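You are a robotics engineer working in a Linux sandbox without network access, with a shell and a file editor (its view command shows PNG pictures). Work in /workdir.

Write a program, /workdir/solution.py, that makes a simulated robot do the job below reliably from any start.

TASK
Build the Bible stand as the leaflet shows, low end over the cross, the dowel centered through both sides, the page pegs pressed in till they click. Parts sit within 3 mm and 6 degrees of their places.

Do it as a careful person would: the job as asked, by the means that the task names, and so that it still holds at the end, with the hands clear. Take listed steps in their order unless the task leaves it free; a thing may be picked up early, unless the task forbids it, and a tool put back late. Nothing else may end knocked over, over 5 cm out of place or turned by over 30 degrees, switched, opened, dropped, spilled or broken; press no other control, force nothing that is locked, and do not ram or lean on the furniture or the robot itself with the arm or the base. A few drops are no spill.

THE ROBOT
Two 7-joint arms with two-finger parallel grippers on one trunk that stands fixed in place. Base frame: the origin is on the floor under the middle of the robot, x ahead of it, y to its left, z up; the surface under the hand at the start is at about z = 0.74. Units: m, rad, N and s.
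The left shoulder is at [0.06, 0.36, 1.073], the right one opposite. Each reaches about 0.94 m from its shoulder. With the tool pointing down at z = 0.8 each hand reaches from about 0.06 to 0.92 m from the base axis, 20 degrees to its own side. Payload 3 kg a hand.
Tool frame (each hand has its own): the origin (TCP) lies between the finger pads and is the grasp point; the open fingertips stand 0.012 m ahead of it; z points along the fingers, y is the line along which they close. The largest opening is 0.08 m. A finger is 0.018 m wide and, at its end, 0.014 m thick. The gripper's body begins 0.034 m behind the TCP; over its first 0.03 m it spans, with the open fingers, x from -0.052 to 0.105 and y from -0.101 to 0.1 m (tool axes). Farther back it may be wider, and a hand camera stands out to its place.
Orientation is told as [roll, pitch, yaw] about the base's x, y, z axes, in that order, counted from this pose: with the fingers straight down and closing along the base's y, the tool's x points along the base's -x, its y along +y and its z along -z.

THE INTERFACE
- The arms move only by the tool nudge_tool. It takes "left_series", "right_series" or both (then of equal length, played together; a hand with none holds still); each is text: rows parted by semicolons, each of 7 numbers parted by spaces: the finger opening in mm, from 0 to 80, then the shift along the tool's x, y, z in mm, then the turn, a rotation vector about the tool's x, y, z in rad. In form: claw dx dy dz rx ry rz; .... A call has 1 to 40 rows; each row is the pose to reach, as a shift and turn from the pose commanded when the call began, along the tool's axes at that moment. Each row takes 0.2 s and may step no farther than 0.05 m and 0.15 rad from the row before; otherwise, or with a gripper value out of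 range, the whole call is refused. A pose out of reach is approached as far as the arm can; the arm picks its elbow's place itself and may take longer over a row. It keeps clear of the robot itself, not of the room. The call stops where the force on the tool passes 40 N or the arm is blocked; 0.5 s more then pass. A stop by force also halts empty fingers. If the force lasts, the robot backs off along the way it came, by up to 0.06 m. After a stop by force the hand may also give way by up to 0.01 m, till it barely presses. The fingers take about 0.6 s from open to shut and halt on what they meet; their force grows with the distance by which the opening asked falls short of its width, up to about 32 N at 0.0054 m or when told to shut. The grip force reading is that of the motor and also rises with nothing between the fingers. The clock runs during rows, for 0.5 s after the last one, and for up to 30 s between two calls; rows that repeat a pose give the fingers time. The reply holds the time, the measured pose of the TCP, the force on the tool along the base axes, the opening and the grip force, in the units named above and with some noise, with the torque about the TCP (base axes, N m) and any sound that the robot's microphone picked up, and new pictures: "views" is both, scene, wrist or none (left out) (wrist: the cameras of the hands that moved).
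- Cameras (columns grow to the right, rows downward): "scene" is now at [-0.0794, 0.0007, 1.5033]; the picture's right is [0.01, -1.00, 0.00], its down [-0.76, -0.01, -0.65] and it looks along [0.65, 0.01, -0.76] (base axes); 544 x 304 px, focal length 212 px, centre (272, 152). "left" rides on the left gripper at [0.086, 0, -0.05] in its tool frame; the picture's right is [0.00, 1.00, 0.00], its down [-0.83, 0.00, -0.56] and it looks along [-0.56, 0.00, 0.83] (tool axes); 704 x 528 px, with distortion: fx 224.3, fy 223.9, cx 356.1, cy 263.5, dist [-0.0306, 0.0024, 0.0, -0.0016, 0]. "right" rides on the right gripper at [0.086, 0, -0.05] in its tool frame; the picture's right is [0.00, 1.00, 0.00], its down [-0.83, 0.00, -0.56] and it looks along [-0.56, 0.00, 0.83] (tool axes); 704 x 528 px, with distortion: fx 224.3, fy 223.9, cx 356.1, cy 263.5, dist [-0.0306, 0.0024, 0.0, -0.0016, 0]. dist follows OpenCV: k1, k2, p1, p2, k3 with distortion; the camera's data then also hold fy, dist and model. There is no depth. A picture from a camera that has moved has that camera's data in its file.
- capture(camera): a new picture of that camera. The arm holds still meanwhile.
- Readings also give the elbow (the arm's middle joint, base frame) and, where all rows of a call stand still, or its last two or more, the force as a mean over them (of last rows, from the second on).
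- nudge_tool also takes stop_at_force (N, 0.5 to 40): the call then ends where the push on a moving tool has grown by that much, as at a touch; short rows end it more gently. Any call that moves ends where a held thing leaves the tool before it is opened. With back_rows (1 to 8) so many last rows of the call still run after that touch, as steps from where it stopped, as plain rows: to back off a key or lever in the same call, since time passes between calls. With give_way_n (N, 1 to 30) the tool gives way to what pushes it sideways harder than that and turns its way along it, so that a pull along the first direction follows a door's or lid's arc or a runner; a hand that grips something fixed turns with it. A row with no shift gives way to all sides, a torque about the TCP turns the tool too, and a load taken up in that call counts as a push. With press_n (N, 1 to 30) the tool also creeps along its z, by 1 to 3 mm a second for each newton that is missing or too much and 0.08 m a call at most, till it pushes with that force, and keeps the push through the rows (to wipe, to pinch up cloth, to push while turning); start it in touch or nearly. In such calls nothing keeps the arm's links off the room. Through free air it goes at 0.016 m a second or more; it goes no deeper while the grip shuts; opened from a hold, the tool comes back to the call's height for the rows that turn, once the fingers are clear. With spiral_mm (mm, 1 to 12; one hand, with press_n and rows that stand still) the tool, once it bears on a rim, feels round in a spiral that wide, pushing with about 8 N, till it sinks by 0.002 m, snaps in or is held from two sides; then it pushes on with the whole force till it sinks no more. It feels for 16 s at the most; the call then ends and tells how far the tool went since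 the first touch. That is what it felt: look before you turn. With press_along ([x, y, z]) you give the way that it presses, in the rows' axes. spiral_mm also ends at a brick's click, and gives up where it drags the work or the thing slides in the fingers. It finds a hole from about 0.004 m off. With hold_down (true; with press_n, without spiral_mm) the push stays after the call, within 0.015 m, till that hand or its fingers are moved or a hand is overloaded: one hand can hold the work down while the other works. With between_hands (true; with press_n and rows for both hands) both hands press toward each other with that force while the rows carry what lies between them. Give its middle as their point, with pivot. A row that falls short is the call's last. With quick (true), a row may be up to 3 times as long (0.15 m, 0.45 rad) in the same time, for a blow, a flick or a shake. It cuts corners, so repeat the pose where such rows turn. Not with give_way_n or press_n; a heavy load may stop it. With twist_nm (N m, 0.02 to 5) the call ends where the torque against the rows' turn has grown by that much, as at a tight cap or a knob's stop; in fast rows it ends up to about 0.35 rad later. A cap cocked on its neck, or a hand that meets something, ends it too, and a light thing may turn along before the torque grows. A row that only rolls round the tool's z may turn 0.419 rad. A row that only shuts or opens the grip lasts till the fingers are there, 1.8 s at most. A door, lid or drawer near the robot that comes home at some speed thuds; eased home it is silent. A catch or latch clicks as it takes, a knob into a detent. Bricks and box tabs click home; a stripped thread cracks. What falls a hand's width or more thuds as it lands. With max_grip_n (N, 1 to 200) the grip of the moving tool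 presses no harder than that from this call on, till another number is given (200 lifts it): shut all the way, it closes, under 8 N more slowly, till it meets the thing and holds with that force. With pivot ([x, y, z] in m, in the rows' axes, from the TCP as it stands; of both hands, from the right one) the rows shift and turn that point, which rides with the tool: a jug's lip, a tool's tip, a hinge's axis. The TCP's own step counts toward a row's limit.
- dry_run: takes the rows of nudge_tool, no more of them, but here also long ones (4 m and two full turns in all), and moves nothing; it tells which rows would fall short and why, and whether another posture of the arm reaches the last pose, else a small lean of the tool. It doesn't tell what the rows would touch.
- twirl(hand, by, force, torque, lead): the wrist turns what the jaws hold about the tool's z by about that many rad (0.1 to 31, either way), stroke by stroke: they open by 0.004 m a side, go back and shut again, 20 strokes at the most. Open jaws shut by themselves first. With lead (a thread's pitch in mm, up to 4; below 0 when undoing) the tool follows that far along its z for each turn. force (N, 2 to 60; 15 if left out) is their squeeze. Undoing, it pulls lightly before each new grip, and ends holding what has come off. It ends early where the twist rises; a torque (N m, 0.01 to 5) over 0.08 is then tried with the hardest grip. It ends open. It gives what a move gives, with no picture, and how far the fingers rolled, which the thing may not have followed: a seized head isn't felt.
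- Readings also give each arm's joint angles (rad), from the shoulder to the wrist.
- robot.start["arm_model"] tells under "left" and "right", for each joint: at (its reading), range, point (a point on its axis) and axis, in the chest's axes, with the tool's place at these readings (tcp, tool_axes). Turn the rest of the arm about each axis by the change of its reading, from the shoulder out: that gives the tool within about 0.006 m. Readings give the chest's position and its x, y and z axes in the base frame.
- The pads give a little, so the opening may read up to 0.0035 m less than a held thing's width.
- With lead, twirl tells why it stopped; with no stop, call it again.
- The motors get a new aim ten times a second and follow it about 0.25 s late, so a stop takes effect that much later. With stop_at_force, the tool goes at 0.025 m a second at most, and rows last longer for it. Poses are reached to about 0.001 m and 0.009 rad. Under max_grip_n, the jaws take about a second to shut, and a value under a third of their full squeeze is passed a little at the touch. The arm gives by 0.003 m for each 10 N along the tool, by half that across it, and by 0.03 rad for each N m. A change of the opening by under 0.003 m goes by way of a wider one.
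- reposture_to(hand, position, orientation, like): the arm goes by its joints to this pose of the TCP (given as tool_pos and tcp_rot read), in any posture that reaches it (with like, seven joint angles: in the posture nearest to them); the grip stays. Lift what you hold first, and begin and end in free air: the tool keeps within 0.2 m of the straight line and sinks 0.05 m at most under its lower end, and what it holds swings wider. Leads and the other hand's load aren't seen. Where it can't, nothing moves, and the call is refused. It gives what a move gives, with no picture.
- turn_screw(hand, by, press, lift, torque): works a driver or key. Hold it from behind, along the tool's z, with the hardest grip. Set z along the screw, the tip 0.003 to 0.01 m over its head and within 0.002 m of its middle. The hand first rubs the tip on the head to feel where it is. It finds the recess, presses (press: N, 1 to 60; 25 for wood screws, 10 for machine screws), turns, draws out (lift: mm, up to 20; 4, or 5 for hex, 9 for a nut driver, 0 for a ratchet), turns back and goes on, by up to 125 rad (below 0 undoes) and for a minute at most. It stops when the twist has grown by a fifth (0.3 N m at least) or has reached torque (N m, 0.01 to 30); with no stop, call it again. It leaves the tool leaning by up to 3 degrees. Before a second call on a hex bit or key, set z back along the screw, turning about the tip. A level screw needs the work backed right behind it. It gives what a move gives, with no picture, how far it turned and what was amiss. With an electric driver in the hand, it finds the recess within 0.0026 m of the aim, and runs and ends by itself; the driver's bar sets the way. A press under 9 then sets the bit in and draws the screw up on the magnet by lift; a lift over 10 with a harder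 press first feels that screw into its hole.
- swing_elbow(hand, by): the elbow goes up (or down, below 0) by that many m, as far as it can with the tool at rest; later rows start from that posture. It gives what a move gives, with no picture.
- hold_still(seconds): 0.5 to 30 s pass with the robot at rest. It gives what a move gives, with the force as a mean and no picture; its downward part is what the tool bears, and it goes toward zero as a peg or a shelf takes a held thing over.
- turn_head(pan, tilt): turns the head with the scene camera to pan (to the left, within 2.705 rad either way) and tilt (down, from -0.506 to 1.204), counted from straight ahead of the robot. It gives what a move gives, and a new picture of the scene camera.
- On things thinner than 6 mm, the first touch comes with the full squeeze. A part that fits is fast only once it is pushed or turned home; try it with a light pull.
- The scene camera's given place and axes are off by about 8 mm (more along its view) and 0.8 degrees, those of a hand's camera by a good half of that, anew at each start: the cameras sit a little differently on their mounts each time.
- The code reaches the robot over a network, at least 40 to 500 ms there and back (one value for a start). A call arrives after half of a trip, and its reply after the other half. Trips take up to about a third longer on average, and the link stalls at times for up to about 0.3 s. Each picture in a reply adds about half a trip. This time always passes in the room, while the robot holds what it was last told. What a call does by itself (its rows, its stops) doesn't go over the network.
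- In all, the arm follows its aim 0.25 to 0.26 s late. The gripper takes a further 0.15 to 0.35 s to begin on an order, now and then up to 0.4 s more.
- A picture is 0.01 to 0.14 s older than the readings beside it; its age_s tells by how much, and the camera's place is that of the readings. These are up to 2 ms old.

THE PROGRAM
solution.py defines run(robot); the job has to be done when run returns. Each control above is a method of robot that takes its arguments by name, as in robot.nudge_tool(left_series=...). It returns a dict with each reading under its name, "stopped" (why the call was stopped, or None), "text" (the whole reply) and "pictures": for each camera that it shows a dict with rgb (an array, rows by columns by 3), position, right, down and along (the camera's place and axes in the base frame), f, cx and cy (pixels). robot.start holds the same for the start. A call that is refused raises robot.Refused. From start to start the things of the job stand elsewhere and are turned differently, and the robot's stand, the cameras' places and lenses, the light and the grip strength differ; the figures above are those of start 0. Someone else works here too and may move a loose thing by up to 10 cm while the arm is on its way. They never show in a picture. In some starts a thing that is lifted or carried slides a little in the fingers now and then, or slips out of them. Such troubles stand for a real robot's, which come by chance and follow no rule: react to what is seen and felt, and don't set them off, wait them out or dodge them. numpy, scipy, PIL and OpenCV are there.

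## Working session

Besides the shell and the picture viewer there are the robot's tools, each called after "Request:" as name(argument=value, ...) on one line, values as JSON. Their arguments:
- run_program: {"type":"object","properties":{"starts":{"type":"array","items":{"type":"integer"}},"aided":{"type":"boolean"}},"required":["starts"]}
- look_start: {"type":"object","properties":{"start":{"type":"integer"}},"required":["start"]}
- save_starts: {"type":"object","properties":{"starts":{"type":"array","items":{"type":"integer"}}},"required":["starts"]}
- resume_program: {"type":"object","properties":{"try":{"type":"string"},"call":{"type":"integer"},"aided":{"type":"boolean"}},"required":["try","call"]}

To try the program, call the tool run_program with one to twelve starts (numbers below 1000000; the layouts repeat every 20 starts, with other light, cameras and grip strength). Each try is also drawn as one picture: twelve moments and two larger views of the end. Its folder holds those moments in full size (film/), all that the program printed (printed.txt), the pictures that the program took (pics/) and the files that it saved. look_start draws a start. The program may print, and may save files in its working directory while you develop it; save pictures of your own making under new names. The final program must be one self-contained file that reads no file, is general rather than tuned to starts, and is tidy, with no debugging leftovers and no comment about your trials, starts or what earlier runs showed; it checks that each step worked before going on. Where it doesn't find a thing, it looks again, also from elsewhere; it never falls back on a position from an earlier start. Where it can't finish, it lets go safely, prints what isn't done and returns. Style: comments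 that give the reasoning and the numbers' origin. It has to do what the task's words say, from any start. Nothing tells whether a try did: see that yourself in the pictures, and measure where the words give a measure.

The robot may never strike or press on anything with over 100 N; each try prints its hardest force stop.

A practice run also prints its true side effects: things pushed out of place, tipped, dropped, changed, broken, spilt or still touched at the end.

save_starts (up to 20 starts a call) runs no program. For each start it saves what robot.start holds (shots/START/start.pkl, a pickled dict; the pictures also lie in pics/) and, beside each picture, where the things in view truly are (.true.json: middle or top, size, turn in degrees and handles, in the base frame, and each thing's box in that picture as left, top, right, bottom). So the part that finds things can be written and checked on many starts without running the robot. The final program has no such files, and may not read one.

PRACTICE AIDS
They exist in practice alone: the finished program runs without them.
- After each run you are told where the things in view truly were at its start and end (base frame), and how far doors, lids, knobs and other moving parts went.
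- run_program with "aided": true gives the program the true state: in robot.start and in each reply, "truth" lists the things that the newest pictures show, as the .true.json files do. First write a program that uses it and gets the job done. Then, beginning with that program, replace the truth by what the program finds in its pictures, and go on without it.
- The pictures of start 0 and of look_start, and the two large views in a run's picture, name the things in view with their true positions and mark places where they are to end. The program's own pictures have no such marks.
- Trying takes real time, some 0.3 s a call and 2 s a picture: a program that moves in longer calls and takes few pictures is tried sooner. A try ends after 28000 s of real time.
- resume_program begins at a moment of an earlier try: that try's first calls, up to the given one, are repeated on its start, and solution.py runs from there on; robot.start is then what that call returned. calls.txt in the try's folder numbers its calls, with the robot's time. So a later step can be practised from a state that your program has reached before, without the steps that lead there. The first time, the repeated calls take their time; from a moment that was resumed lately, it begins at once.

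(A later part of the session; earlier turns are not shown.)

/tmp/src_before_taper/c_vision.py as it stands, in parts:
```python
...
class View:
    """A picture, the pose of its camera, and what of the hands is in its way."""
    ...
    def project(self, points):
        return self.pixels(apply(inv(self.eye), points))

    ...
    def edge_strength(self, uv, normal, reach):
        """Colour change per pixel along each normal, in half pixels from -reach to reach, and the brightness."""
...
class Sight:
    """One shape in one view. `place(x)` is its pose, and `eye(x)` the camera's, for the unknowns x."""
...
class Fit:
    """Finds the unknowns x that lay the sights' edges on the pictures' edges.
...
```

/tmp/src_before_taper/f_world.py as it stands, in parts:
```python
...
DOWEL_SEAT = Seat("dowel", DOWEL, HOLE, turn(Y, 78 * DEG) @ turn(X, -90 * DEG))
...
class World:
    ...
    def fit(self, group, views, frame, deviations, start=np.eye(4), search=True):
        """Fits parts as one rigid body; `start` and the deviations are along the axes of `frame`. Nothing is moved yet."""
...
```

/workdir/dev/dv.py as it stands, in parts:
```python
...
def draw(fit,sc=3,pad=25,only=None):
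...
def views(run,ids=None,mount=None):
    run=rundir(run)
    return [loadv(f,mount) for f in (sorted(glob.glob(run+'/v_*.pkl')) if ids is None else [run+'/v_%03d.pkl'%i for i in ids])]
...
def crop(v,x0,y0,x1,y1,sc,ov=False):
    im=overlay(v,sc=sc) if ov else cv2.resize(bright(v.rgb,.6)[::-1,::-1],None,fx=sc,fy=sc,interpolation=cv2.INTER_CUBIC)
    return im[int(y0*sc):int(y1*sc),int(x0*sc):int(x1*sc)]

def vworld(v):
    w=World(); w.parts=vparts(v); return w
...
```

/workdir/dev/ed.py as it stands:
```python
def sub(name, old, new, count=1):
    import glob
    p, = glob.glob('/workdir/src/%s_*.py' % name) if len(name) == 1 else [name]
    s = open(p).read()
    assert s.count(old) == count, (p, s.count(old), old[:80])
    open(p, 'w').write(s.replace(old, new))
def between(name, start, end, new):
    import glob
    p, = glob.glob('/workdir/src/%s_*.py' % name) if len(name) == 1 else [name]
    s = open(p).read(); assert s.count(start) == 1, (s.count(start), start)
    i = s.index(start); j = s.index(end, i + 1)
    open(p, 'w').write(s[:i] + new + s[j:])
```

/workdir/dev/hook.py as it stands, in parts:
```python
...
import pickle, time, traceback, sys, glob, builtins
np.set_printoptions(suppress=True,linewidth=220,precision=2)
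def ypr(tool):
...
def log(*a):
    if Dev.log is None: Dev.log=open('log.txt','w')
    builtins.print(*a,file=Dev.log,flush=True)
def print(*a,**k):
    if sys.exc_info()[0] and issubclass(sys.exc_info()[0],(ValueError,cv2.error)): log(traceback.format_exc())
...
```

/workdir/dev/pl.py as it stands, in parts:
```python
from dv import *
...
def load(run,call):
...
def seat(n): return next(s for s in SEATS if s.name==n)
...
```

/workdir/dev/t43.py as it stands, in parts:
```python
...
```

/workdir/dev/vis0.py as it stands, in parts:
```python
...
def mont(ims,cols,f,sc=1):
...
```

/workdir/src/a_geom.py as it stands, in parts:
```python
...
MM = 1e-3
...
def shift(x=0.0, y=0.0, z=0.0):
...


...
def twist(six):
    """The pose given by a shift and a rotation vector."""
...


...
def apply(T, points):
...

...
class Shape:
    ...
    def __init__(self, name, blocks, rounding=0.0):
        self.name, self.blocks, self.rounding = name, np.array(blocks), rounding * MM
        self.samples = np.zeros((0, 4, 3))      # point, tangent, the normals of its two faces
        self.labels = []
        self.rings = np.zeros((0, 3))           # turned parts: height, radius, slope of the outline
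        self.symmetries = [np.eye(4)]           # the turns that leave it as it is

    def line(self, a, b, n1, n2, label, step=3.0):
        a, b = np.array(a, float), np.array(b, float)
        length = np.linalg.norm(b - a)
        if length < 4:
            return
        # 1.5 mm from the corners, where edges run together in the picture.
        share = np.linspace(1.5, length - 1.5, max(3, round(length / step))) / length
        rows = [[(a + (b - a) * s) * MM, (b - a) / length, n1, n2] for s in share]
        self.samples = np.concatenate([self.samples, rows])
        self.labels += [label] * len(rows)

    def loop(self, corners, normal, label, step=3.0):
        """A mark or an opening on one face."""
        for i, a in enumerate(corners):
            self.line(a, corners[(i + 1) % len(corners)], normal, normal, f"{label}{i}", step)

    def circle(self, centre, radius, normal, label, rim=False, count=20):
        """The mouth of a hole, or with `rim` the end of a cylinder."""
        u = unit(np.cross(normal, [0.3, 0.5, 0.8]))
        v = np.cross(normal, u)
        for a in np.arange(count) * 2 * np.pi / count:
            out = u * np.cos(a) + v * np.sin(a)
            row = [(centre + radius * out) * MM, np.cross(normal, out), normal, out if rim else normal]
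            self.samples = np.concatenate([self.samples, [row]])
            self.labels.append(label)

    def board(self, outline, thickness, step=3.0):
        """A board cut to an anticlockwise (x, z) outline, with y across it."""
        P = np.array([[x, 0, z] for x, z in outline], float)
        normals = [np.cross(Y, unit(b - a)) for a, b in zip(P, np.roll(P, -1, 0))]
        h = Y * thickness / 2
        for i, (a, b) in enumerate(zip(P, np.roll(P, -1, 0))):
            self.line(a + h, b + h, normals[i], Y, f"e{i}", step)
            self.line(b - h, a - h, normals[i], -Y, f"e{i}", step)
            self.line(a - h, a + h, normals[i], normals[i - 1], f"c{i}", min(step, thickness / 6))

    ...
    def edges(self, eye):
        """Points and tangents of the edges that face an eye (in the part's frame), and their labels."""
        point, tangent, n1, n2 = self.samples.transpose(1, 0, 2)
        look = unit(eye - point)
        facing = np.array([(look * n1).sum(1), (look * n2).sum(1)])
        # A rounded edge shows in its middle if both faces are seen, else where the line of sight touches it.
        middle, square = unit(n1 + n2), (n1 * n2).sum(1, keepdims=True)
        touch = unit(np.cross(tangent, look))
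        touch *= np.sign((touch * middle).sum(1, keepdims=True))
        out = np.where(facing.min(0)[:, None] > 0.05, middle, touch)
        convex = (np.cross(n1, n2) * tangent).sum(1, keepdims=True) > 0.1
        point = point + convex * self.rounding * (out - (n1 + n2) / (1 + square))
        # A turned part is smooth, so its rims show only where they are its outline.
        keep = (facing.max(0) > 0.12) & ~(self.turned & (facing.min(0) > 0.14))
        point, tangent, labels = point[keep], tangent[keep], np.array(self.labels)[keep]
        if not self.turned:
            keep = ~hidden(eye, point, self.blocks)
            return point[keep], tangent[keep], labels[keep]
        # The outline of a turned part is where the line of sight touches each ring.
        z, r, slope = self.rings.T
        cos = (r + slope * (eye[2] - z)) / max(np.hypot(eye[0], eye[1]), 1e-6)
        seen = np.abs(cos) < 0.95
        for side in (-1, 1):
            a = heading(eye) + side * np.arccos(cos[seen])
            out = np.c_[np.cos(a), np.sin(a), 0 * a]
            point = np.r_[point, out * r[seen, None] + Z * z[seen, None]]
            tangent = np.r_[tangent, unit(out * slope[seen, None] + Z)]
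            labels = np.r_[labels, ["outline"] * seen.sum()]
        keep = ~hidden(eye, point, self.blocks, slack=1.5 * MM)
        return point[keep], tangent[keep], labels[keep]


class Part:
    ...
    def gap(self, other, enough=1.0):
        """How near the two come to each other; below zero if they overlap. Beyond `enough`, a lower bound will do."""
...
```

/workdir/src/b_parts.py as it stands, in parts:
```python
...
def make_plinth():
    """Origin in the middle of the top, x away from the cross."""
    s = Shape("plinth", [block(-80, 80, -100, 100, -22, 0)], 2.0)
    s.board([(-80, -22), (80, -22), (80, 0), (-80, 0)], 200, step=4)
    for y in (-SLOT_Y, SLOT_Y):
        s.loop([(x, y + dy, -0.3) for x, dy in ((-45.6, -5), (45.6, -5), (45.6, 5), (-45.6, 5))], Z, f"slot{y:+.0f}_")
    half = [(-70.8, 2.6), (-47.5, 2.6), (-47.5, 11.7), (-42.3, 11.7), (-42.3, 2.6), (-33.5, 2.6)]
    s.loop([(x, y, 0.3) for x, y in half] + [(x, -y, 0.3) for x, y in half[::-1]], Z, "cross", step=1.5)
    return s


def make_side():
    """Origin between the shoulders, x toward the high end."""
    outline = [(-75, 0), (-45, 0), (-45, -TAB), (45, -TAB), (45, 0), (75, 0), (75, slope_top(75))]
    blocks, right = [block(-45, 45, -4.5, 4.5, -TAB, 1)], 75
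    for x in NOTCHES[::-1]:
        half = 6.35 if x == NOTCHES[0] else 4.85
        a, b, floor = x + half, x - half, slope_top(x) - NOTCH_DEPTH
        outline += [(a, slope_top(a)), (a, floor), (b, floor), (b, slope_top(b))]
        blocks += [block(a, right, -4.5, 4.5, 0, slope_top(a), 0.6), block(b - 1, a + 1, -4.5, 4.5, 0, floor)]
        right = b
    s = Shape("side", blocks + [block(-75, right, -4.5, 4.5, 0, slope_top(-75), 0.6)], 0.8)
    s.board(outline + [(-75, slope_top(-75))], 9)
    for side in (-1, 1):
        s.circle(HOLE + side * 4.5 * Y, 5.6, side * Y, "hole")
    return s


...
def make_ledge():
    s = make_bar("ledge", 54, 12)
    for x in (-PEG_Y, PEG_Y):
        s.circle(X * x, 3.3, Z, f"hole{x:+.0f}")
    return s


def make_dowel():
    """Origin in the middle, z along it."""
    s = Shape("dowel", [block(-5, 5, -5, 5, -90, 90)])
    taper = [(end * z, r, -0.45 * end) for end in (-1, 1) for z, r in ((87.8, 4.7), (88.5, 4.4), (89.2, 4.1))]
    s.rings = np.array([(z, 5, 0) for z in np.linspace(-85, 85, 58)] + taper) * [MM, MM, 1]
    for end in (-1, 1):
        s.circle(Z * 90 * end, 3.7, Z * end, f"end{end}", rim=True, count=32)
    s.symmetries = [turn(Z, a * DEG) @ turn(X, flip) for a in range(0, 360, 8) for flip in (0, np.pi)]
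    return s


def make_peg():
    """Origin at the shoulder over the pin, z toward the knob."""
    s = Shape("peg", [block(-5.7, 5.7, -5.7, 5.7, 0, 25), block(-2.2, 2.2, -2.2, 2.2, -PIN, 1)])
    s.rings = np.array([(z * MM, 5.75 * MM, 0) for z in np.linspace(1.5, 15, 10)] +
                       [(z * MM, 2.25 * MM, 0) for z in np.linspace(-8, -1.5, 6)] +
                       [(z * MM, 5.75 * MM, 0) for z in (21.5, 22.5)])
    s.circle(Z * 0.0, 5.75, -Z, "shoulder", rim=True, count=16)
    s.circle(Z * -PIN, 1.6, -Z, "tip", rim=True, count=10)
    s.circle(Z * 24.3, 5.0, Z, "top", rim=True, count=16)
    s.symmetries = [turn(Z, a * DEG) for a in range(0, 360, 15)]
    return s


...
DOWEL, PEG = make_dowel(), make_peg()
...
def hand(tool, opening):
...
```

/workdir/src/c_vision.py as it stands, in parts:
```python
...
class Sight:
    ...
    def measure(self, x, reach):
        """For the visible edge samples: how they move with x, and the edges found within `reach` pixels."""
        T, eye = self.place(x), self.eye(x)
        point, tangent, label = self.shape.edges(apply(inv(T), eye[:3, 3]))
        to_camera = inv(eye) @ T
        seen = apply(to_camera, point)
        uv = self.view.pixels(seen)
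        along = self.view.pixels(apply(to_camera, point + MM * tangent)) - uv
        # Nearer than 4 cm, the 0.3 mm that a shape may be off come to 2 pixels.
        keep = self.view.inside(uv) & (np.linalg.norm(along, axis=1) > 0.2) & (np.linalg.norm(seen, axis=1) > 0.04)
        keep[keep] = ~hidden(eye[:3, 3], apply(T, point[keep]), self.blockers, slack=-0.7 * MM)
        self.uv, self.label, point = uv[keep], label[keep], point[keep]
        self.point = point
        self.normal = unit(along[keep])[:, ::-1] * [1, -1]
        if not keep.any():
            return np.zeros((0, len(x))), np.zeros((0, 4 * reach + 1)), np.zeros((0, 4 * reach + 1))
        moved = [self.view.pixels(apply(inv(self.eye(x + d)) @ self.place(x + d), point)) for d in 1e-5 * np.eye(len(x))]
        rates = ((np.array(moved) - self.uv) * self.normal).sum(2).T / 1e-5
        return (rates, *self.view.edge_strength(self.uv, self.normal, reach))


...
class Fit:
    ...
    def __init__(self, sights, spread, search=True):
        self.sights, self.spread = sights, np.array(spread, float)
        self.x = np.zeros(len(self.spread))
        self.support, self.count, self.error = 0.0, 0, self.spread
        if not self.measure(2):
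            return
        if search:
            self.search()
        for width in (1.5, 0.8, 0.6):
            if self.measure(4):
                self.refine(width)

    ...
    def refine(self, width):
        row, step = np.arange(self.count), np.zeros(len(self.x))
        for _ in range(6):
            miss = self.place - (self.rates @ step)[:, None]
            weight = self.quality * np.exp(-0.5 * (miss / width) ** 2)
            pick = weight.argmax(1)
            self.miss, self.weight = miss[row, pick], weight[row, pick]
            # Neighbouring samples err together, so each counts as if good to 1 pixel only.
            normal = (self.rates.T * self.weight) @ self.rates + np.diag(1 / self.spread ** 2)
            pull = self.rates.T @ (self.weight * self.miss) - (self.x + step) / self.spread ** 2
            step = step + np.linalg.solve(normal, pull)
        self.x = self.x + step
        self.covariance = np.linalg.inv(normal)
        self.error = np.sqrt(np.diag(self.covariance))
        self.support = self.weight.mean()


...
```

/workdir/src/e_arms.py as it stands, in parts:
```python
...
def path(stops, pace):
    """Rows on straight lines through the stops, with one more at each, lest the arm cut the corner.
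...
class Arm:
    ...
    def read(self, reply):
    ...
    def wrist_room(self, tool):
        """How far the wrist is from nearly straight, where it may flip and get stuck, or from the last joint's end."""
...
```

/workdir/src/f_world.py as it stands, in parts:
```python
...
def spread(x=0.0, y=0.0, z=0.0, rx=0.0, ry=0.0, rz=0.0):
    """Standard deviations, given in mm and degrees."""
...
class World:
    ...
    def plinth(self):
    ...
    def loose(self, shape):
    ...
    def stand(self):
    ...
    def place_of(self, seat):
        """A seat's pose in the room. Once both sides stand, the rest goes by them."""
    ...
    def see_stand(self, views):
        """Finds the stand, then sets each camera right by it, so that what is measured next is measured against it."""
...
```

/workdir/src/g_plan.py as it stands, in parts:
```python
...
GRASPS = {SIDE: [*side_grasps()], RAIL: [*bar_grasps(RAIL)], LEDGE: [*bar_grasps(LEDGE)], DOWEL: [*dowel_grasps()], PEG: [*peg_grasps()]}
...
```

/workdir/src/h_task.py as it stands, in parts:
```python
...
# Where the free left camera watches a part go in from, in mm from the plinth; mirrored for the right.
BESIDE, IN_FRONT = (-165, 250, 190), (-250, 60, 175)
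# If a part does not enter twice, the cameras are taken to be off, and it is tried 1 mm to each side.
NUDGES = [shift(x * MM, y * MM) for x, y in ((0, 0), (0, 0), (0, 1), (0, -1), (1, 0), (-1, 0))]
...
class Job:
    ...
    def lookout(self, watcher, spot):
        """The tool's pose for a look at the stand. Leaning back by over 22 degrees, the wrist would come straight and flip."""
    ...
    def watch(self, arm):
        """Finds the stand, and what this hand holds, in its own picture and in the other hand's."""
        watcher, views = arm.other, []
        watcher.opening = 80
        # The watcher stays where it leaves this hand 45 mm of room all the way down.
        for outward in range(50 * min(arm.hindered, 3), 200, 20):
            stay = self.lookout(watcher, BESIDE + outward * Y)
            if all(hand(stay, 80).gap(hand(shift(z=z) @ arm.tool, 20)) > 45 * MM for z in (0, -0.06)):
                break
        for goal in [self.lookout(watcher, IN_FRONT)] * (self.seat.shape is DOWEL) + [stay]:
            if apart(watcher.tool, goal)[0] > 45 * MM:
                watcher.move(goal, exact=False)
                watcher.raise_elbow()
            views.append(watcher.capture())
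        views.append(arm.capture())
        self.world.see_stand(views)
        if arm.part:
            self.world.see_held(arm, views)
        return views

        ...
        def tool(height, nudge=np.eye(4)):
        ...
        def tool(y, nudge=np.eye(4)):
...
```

```bash
cd /workdir/dev && python - <<'E'
import glob,re,numpy as np
for f in sorted(glob.glob('../runs/019_*/log.txt')+glob.glob('../runs/02*/log.txt')):
    out=[]
    for l in open(f):
        m=re.match(r'  locate #\d+ dowel\+0 v\[\d+, \d+, \d+\] sup \S+/\S+/\S+ .*seat \[(.*?)\] \[(.*?)\]',l)
        if m:
            p=np.array(m[1].split(),float); r=np.radians(np.array(m[2].split(),float))
            if -162<p[2]<-145 or -33<p[2]<-22: out.append('%.0f(%.1f,%.1f)'%(p[2],p[0]+90*r[1],p[1]-90*r[0]))
    print(f[8:-8],*out)
E
cat > t59.py <<'E'
from pl import *
ims=[]
for ids in ([33,34,35],[36,37,38],[39,40,41],[51,52,53]):
    V=views('/workdir/runs/024_start26',ids); w=vworld(V[-1]); w.see_stand(V)
    c=apply(w.place_of(DOWEL_SEAT),[0,0,-0.0695])
    for v in V:
        u=v.project(c[None])[0]; x,y=704-u[0],528-u[1]
        ims.append(crop(v,x-36,y-26,x+36,y+26,7))
mont(ims,3,'/workdir/dev/a.png')
E
python t59.py
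```

```text
019_start10 -157(-3.3,2.2) -157(-0.6,-0.5) -157(-0.5,1.8) -157(-1.0,-0.3) -157(0.1,-0.1) -157(4.3,-0.3) -157(0.9,-0.5) -152(-0.2,-0.4) -23(0.5,0.1)
019_start11 -152(-0.1,-0.4) -22(1.1,-0.1) -24(0.5,0.0)
019_start12 -152(-0.3,0.6) -24(-0.4,-0.8)
019_start13 -151(-1.9,-0.1) -25(-1.5,0.2)
019_start14 -152(0.9,-0.8) -24(-0.0,-0.2)
019_start15 -153(0.5,0.2) -24(-0.1,-1.1)
019_start16 -152(0.2,0.1) -23(-1.1,-0.5)
019_start17 -152(0.3,-0.2) -23(0.2,0.0)
019_start18 -152(-0.1,-0.4) -25(-0.0,-0.9) -25(-0.1,-1.1) -25(-0.1,-1.2) -24(0.1,-1.5)
019_start19 -152(-0.3,-0.0) -22(-0.9,-0.6)
019_start8
019_start9 -152(-0.3,-0.1) -25(0.3,-0.4)
020_start12
021_start20 -151(-0.2,-0.1) -24(0.3,-0.7)
021_start21 -152(0.6,0.4) -25(0.8,-0.8)
021_start22
021_start23 -152(0.3,-0.1) -28(-0.5,0.3) -29(0.2,-0.9) -23(-0.9,-1.0)
021_start24 -152(0.4,-0.1) -24(-0.8,-0.9) -23(0.1,0.1)
021_start25 -151(-0.5,0.3) -23(-0.3,0.5) -23(-0.4,0.4)
021_start26
021_start27 -153(-0.7,0.3) -24(0.4,0.4) -22(0.1,0.3)
021_start28 -151(-0.1,0.4) -27(0.2,-1.2)
021_start30 -151(-0.9,0.5) -24(0.4,0.1) -23(-0.4,0.1)
021_start34 -152(0.4,-0.3) -23(-0.2,-0.7) -22(0.8,-0.3)
021_start39 -151(-0.0,-0.2) -22(-0.5,0.8) -23(-0.0,0.4)
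022_start22 -153(0.1,0.0) -24(0.4,-0.3)
023_start26
024_start14 -152(-0.5,-0.3)
024_start22 -153(0.9,0.1) -22(-0.6,-0.4)
024_start26 -157(-0.4,0.9) -158(0.1,0.4) -158(0.9,2.1) -158(-2.3,-0.9) -158(2.8,1.4) -151(-3.2,-0.3) -24(-1.9,-0.2)
024_start30 -152(-0.3,-0.8)
024_start39 -154(-1.3,-0.2) -22(-0.1,-0.2)
024_start41 -152(0.1,-0.2) -24(-0.1,-0.1)
024_start43 -153(0.8,0.3) -28(3.1,-0.2)
024_start44 -153(-0.0,-0.0)
024_start47 -152(0.2,-0.0)
024_start49 -153(-0.6,0.3) -25(0.5,-0.4)
024_start51 -154(0.2,0.3) -23(-0.4,-0.1)
024_start8 -152(0.3,0.4) -25(0.0,-0.1)
```

View /workdir/dev/a.png

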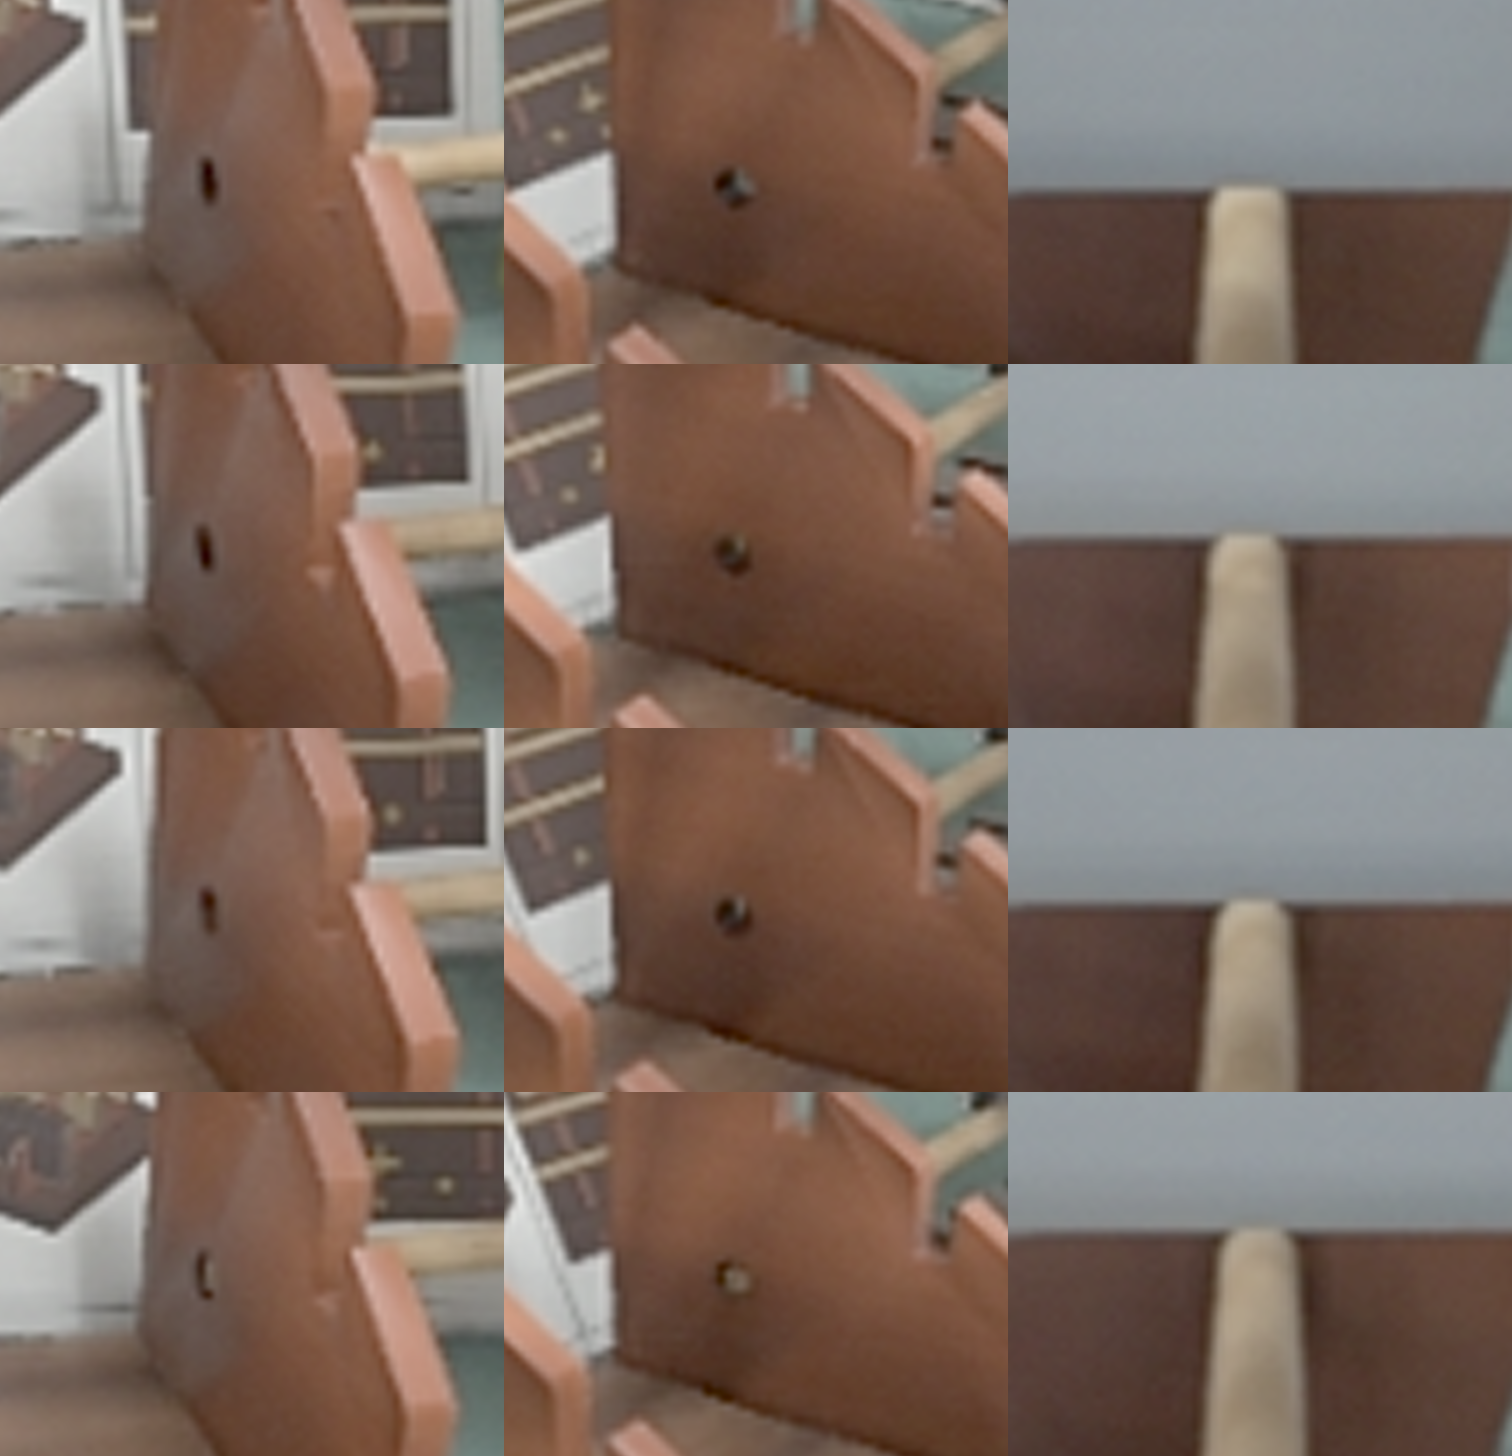

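```bash
cd /workdir/dev && cat > t60.py <<'E'
from pl import *
ims=[]
for ids in ([33,34,35],[36,37,38],[48,49,50],[51,52,53]):
    V=views('/workdir/runs/024_start26',ids); w=vworld(V[-1]); w.see_stand(V)
    d=w.loose(DOWEL)[0]; tool=V[-1].d['tools']['right']
    f=w.fit([d],V,tool,spread(1.5,.3,1.5,.3,1.5,.3)); 
    tip=lambda x: apply(inv(w.place_of(DOWEL_SEAT))@tool@twist(x)@inv(tool)@d.pose,[0,0,.09])*1e3
    J=np.array([(tip(f.x+1e-5*e)-tip(f.x))/1e-5 for e in np.eye(6)]).T
    print(ids,f.support,[len(s.uv) for s in f.sights],'tip',tip(f.x),'sd',np.sqrt(np.diag(J@f.covariance@J.T)),'eye',[apply(inv(w.plinth.pose),v.eye[:3,3])*1e3 for v in V[:2]])
    if ids[0] in (33,51): ims+=draw(f,sc=4,pad=40)
mont(ims,3,'/workdir/dev/a.png')
E
python t60.py
```

```text
[33, 34, 35] 0.7345255045626775 [98, 50, 80] tip [ -2.64   0.82 -84.65] sd [0.59 0.21 0.63] eye [array([-244.71,   56.45,  175.85]), array([-164.86,  249.33,  190.2 ])]
[36, 37, 38] 0.7332583954048963 [85, 40, 79] tip [ -0.4    0.93 -67.15] sd [0.75 0.22 0.67] eye [array([-245.98,   58.1 ,  175.52]), array([-161.71,  247.1 ,  190.51])]
[48, 49, 50] 0.784477923032515 [85, 39, 83] tip [  2.79   1.34 -68.48] sd [0.71 0.21 0.67] eye [array([-244.58,   58.33,  174.93]), array([-160.51,  246.64,  191.33])]
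[51, 52, 53] 0.7651404656284924 [84, 35, 81] tip [ -3.15  -0.32 -60.96] sd [0.69 0.21 0.63] eye [array([-244.89,   57.55,  174.54]), array([-165.45,  247.52,  191.61])]
```

View /workdir/dev/a.png

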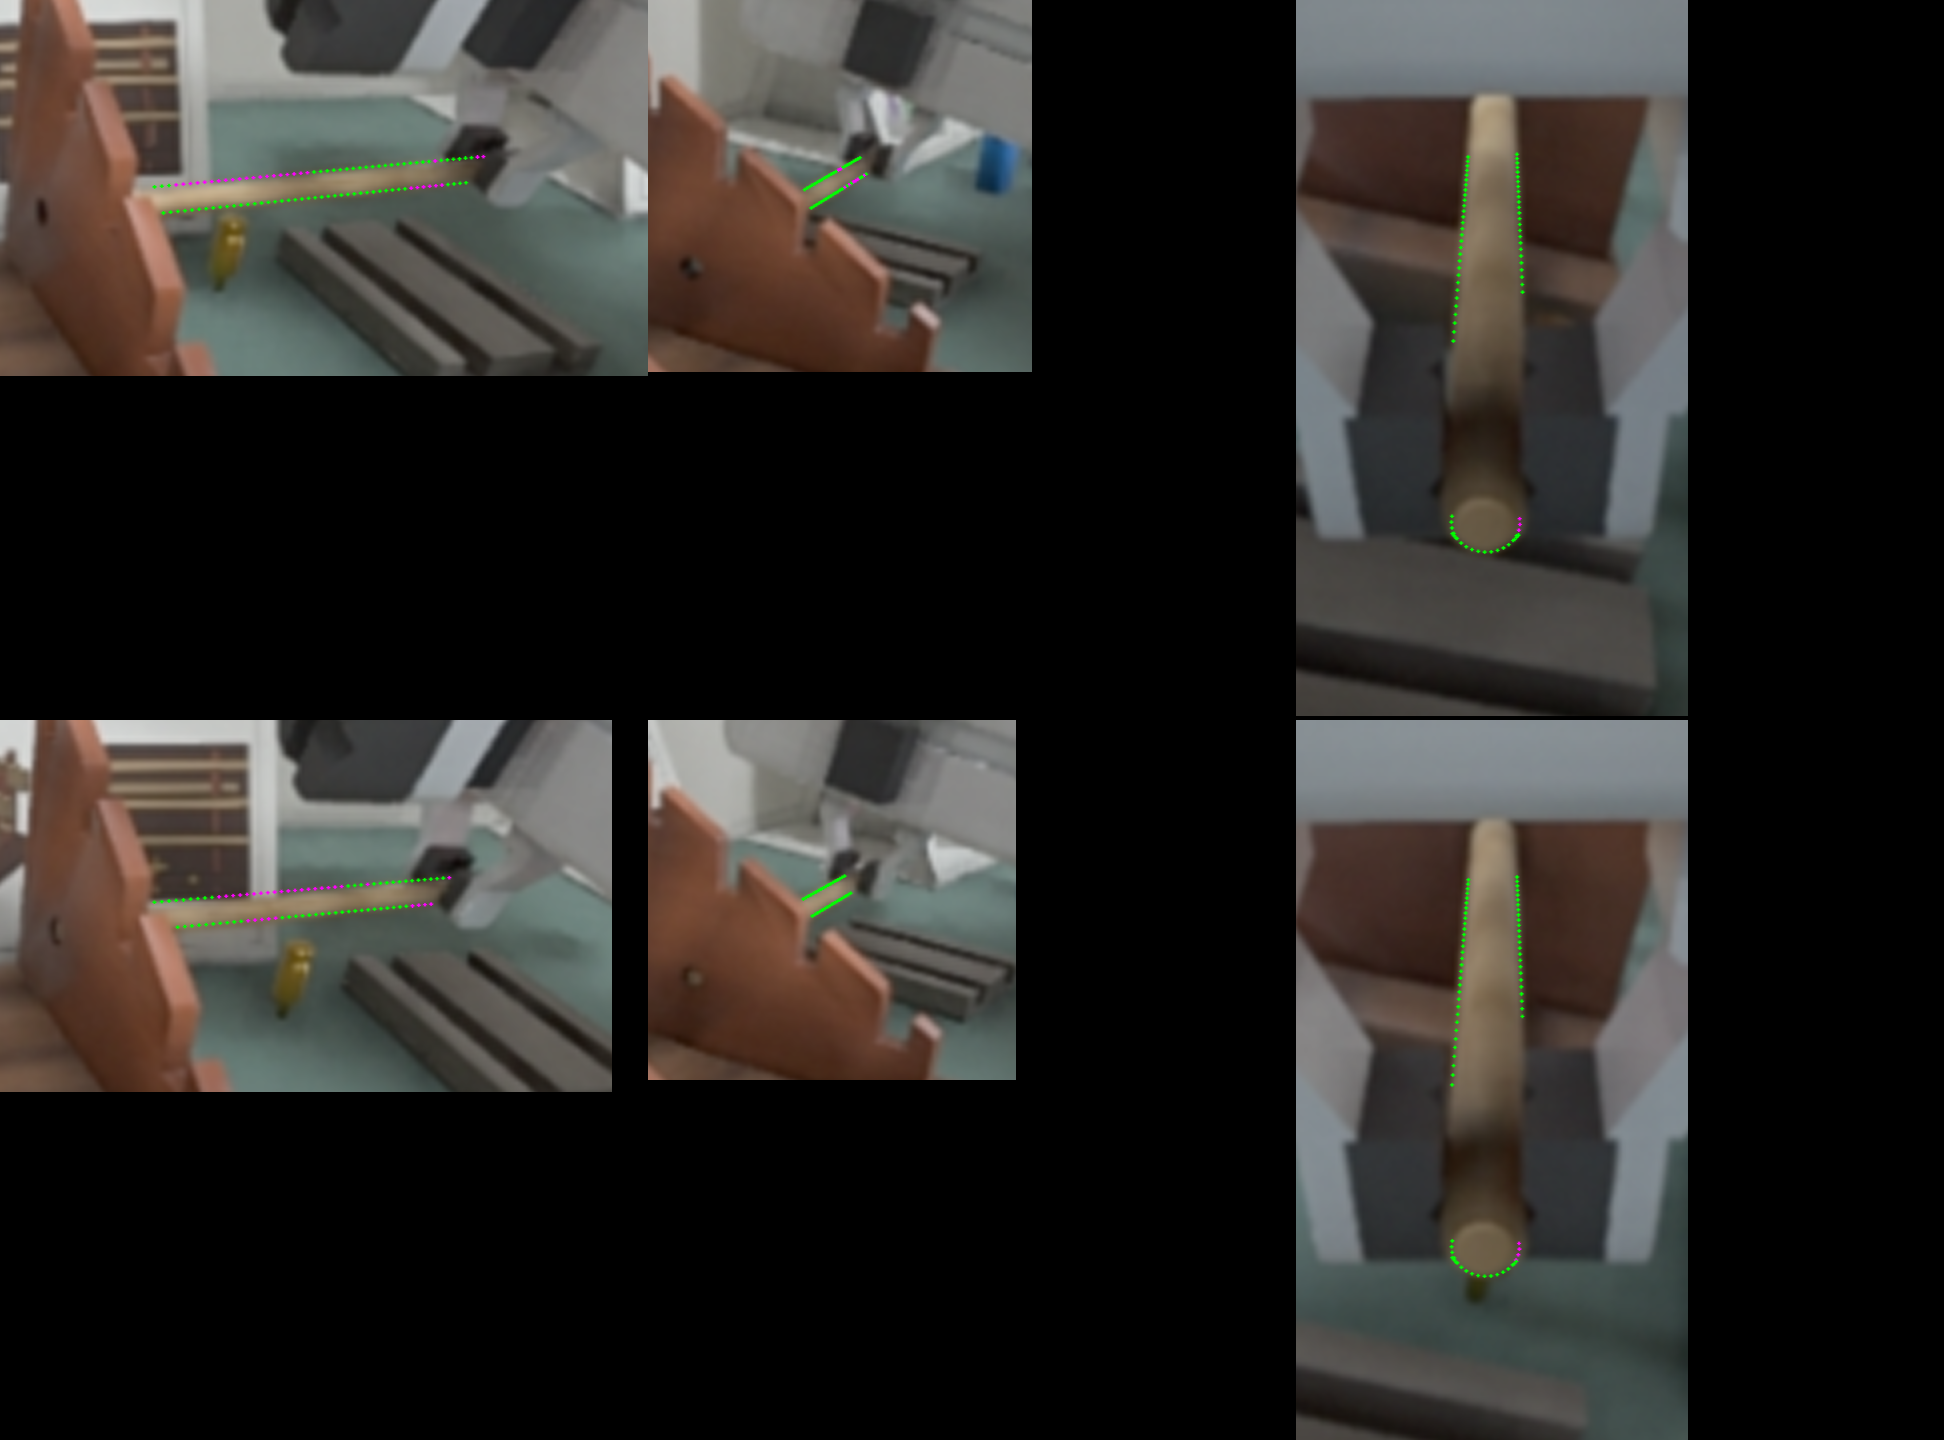

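```bash
cd /workdir/dev && cat > e.py <<'E'
from ed import *
sub('h','''BESIDE, IN_FRONT = (-165, 250, 190), (-250, 60, 175)
''','''BESIDE, IN_FRONT = (-165, 250, 190), (-250, 0, 175)
''')
sub('h','''        for goal in [self.lookout(watcher, IN_FRONT)] * (self.seat.shape is DOWEL) + [stay]:
''','''        # The dowel's tip shows only from in front, and from about as far over as it is; the hands keep 21 cm apart where they can.
        over = np.clip(apply(inv(self.world.plinth.pose), arm.tool[:3, 3])[1] / MM + 210, -45, 60)
        for goal in [self.lookout(watcher, IN_FRONT + over * Y)] * (self.seat.shape is DOWEL) + [stay]:
''')
E
python e.py; cat > t61.py <<'E'
from pl import *
for run in sorted(glob.glob('/workdir/runs/024_*')+glob.glob('/workdir/runs/019_*')):
    c=[int(l.split('call ')[1].split(',')[0]) for l in open(run+'/log.txt') if l.startswith('== dowel')]
    if not c: continue
    try: job=load(run.split('/')[-1],c[0])
    except Exception: continue
    w=job.world; out=[]
    g=GRASPS[DOWEL][0]
    for at in (-175,-152,-92,-46):
        job.right.tool=w.place_of(DOWEL_SEAT)@shift(z=at*MM)@g.held
        over=np.clip(apply(inv(w.plinth.pose),job.right.tool[:3,3])[1]/MM+210,-45,60)
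        T=job.lookout(job.left,IN_FRONT+over*Y); B=job.lookout(job.left,BESIDE)
        out.append('%s gap %.0f stand %.0f room %.2f'%((T[:3,3]*1e3).round(),1e3*hand(T,80).gap(hand(job.right.tool,20)),1e3*min(hand(t,80).gap(p) for p in w.stand() for t in path([B,T],.02)),job.left.wrist_room(T)))
    print(run[-10:],*out[::2])
E
python t61.py
```

```text
19_start10 [481. -42. 923.] gap 94 stand 90 room 0.27 [479.   8. 923.] gap 65 stand 94 room 0.04
19_start11 [ 472. -154.  923.] gap 93 stand 90 room 0.43 [ 466. -104.  923.] gap 64 stand 94 room 0.23
19_start12 [328.   3. 923.] gap 94 stand 87 room 0.22 [347.  52. 923.] gap 52 stand 86 room -0.02
19_start13 [337. -23. 923.] gap 95 stand 86 room 0.27 [337.  27. 923.] gap 65 stand 87 room 0.05
19_start14 [376.   1. 923.] gap 94 stand 89 room 0.24 [374.  51. 923.] gap 65 stand 89 room 0.02
19_start15 [337.  15. 923.] gap 94 stand 88 room 0.19 [356.  63. 923.] gap 53 stand 87 room -0.05
19_start16 [387.  18. 923.] gap 93 stand 88 room 0.25 [382.  67. 923.] gap 64 stand 89 room 0.03
19_start17 [388. -27. 923.] gap 95 stand 90 room 0.23 [390.  23. 923.] gap 65 stand 94 room 0.00
19_start18 [ 426. -156.  923.] gap 85 stand 71 room 0.30 [ 375. -119.  923.] gap 50 stand 87 room 0.21
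19_start19 [433.  51. 923.] gap 94 stand 90 room 0.14 [433. 101. 923.] gap 64 stand 94 room -0.08
019_start9 [361. -26. 923.] gap 94 stand 90 room 0.22 [365.  24. 923.] gap 64 stand 94 room -0.01
24_start14 [376.   0. 923.] gap 94 stand 89 room 0.24 [374.  50. 923.] gap 64 stand 89 room 0.02
24_start22 [354. -63. 923.] gap 94 stand 88 room 0.31 [352. -13. 923.] gap 64 stand 89 room 0.08
24_start26 [ 389. -106.  923.] gap 93 stand 89 room 0.29 [374. -58. 923.] gap 64 stand 94 room 0.18
24_start30 [482. -42. 923.] gap 94 stand 90 room 0.27 [480.   8. 923.] gap 64 stand 94 room 0.04
24_start39 [433.  53. 923.] gap 94 stand 89 room 0.14 [433. 103. 923.] gap 65 stand 94 room -0.08
24_start41 [428. -31. 923.] gap 94 stand 89 room 0.25 [428.  20. 923.] gap 65 stand 94 room 0.01
24_start43 [ 417. -105.  923.] gap 93 stand 90 room 0.37 [414. -55. 923.] gap 64 stand 94 room 0.13
24_start44 [438.  42. 923.] gap 94 stand 89 room 0.18 [436.  92. 923.] gap 65 stand 94 room -0.05
24_start47 [ 410. -113.  923.] gap 94 stand 90 room 0.32 [413. -63. 923.] gap 64 stand 94 room 0.09
24_start49 [361. -27. 923.] gap 94 stand 89 room 0.22 [365.  23. 923.] gap 65 stand 94 room -0.00
24_start51 [ 472. -155.  923.] gap 94 stand 90 room 0.43 [ 466. -105.  923.] gap 64 stand 94 room 0.23
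024_start8 [410. -60. 923.] gap 94 stand 90 room 0.20 [418. -11. 923.] gap 64 stand 94 room -0.03
```

```bash
cd /workdir/dev && rm -rf src_labels && cp -r ../src src_labels && cat > e.py <<'E'
from ed import *
sub('a','''        self.labels = []
''','')
sub('a','def line(self, a, b, n1, n2, label, step=3.0):','def line(self, a, b, n1, n2, step):')
sub('a','''        self.labels += [label] * len(rows)
''','')
sub('a','def loop(self, corners, normal, label, step=3.0):','def loop(self, corners, normal, step=3.0):')
sub('a','normal, normal, f"{label}{i}", step)','normal, normal, step)')
sub('a','def circle(self, centre, radius, normal, label, rim=False, count=20):','def circle(self, centre, radius, normal, rim=False, count=20):')
sub('a','''            self.labels.append(label)
''','')
sub('a',' f"e{i}",','',2)
sub('a',' f"c{i}",','')
sub('a',"(in the part's frame), and their labels.","(in the part's frame).")
sub('a','point, tangent, labels = point[keep], tangent[keep], np.array(self.labels)[keep]','point, tangent = point[keep], tangent[keep]')
sub('a','return point[keep], tangent[keep], labels[keep]','return point[keep], tangent[keep]',2)
sub('a','''            labels = np.r_[labels, ["outline"] * seen.sum()]
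''','')
sub('b',', f"slot{y:+.0f}_"','')
sub('b',' "cross",','')
sub('b',', "hole")',')')
sub('b',', f"hole{x:+.0f}"','')
sub('b',' f"end{end}",','')
sub('b',' "shoulder",','')
sub('b',' "tip",','')
sub('b',' "top",','')
sub('c','point, tangent, label = self','point, tangent = self')
sub('c','''        self.uv, self.label, point = uv[keep], label[keep], point[keep]
        self.point = point
        self.normal = unit''','''        uv, point = uv[keep], point[keep]
        normal = unit''')
sub('c','''        rates = ((np.array(moved) - self.uv) * self.normal).sum(2).T / 1e-5
        return (rates, *self.view.edge_strength(self.uv, self.normal, reach))''','''        rates = ((np.array(moved) - uv) * normal).sum(2).T / 1e-5
        return (rates, *self.view.edge_strength(uv, normal, reach))''')
sub('c','self.support, self.count, self.error = 0.0, 0, self.spread','self.support, self.count = 0.0, 0')
sub('c','''            self.miss, self.weight = miss[row, pick], weight[row, pick]''','''            miss, weight = miss[row, pick], weight[row, pick]''')
sub('c','''(self.rates.T * self.weight)''','''(self.rates.T * weight)''')
sub('c','''(self.weight * self.miss)''','''(weight * miss)''')
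sub('c','''        self.covariance = np.linalg.inv(normal)
        self.error = np.sqrt(np.diag(self.covariance))
        self.support = self.weight.mean()''','''        self.support = weight.mean()''')
E
python e.py && grep -n "\.error\|covariance\|\.weight\|\.uv\b\|label" ../src/*; python - <<'E'
s=open('dv.py').read()
s=s.replace("np.set_printoptions(","""_es=View.edge_strength; _me=Sight.measure
def _es2(self,uv,normal,reach): self.last_uv=uv; return _es(self,uv,normal,reach)
def _me2(self,x,reach):
    self.view.last_uv=np.zeros((0,2)); r=_me(self,x,reach); self.uv=self.view.last_uv; return r
View.edge_strength=_es2; Sight.measure=_me2
Fit.weight=property(lambda f:(f.quality*np.exp(-.5*(f.place/.7)**2)).max(1))
np.set_printoptions(""",1)
open('dv.py','w').write(s)
E
cat build.sh; cd /workdir && dev/build.sh dev/hook.py && python -c "import solution" && cd dev && python t43.py 024_start14 024_start30 024_start44 024_start47
```

```text
../src/h_task.py:382:            except (Trouble, self.robot.Refused, ValueError, cv2.error) as trouble:     # the last two: a useless picture
#!/bin/bash
cd /workdir; cat src/[a-z]_*.py "$@" > solution.py; python3 -m py_compile solution.py && wc -l solution.py
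2057 solution.py
start14 21s missing {} maxerr 1.8 r 6/2(0s) r 2/1(0s) r 2/1(0s) l 7/1(1s) l 2/1(1s) l 19/1(2s) l 2/1(0s) r 5/0(0s) r 19/3(0s)
start30 17s missing {} maxerr 0.2 r 5/2(0s) r 1/1(0s) r 3/1(0s) l 12/1(3s) l 6/2(1s) l 24/1(3s) l 2/1(0s) r 12/0(1s) r 15/1(1s)
start44 16s missing {} maxerr 0.1 l 6/1(0s) r 2/1(0s) r 3/1(0s) l 2/1(1s) l 2/1(1s) l 18/1(1s) l 2/1(0s) l 4/0(0s) r 2/2(0s)
start47 19s missing {} maxerr 0.2 r 8/1(0s) r 3/1(0s) r 2/1(0s) l 4/3(1s) l 4/3(1s) l 20/3(2s) l 3/2(0s) r 5/0(0s) r 1/0(0s)
```

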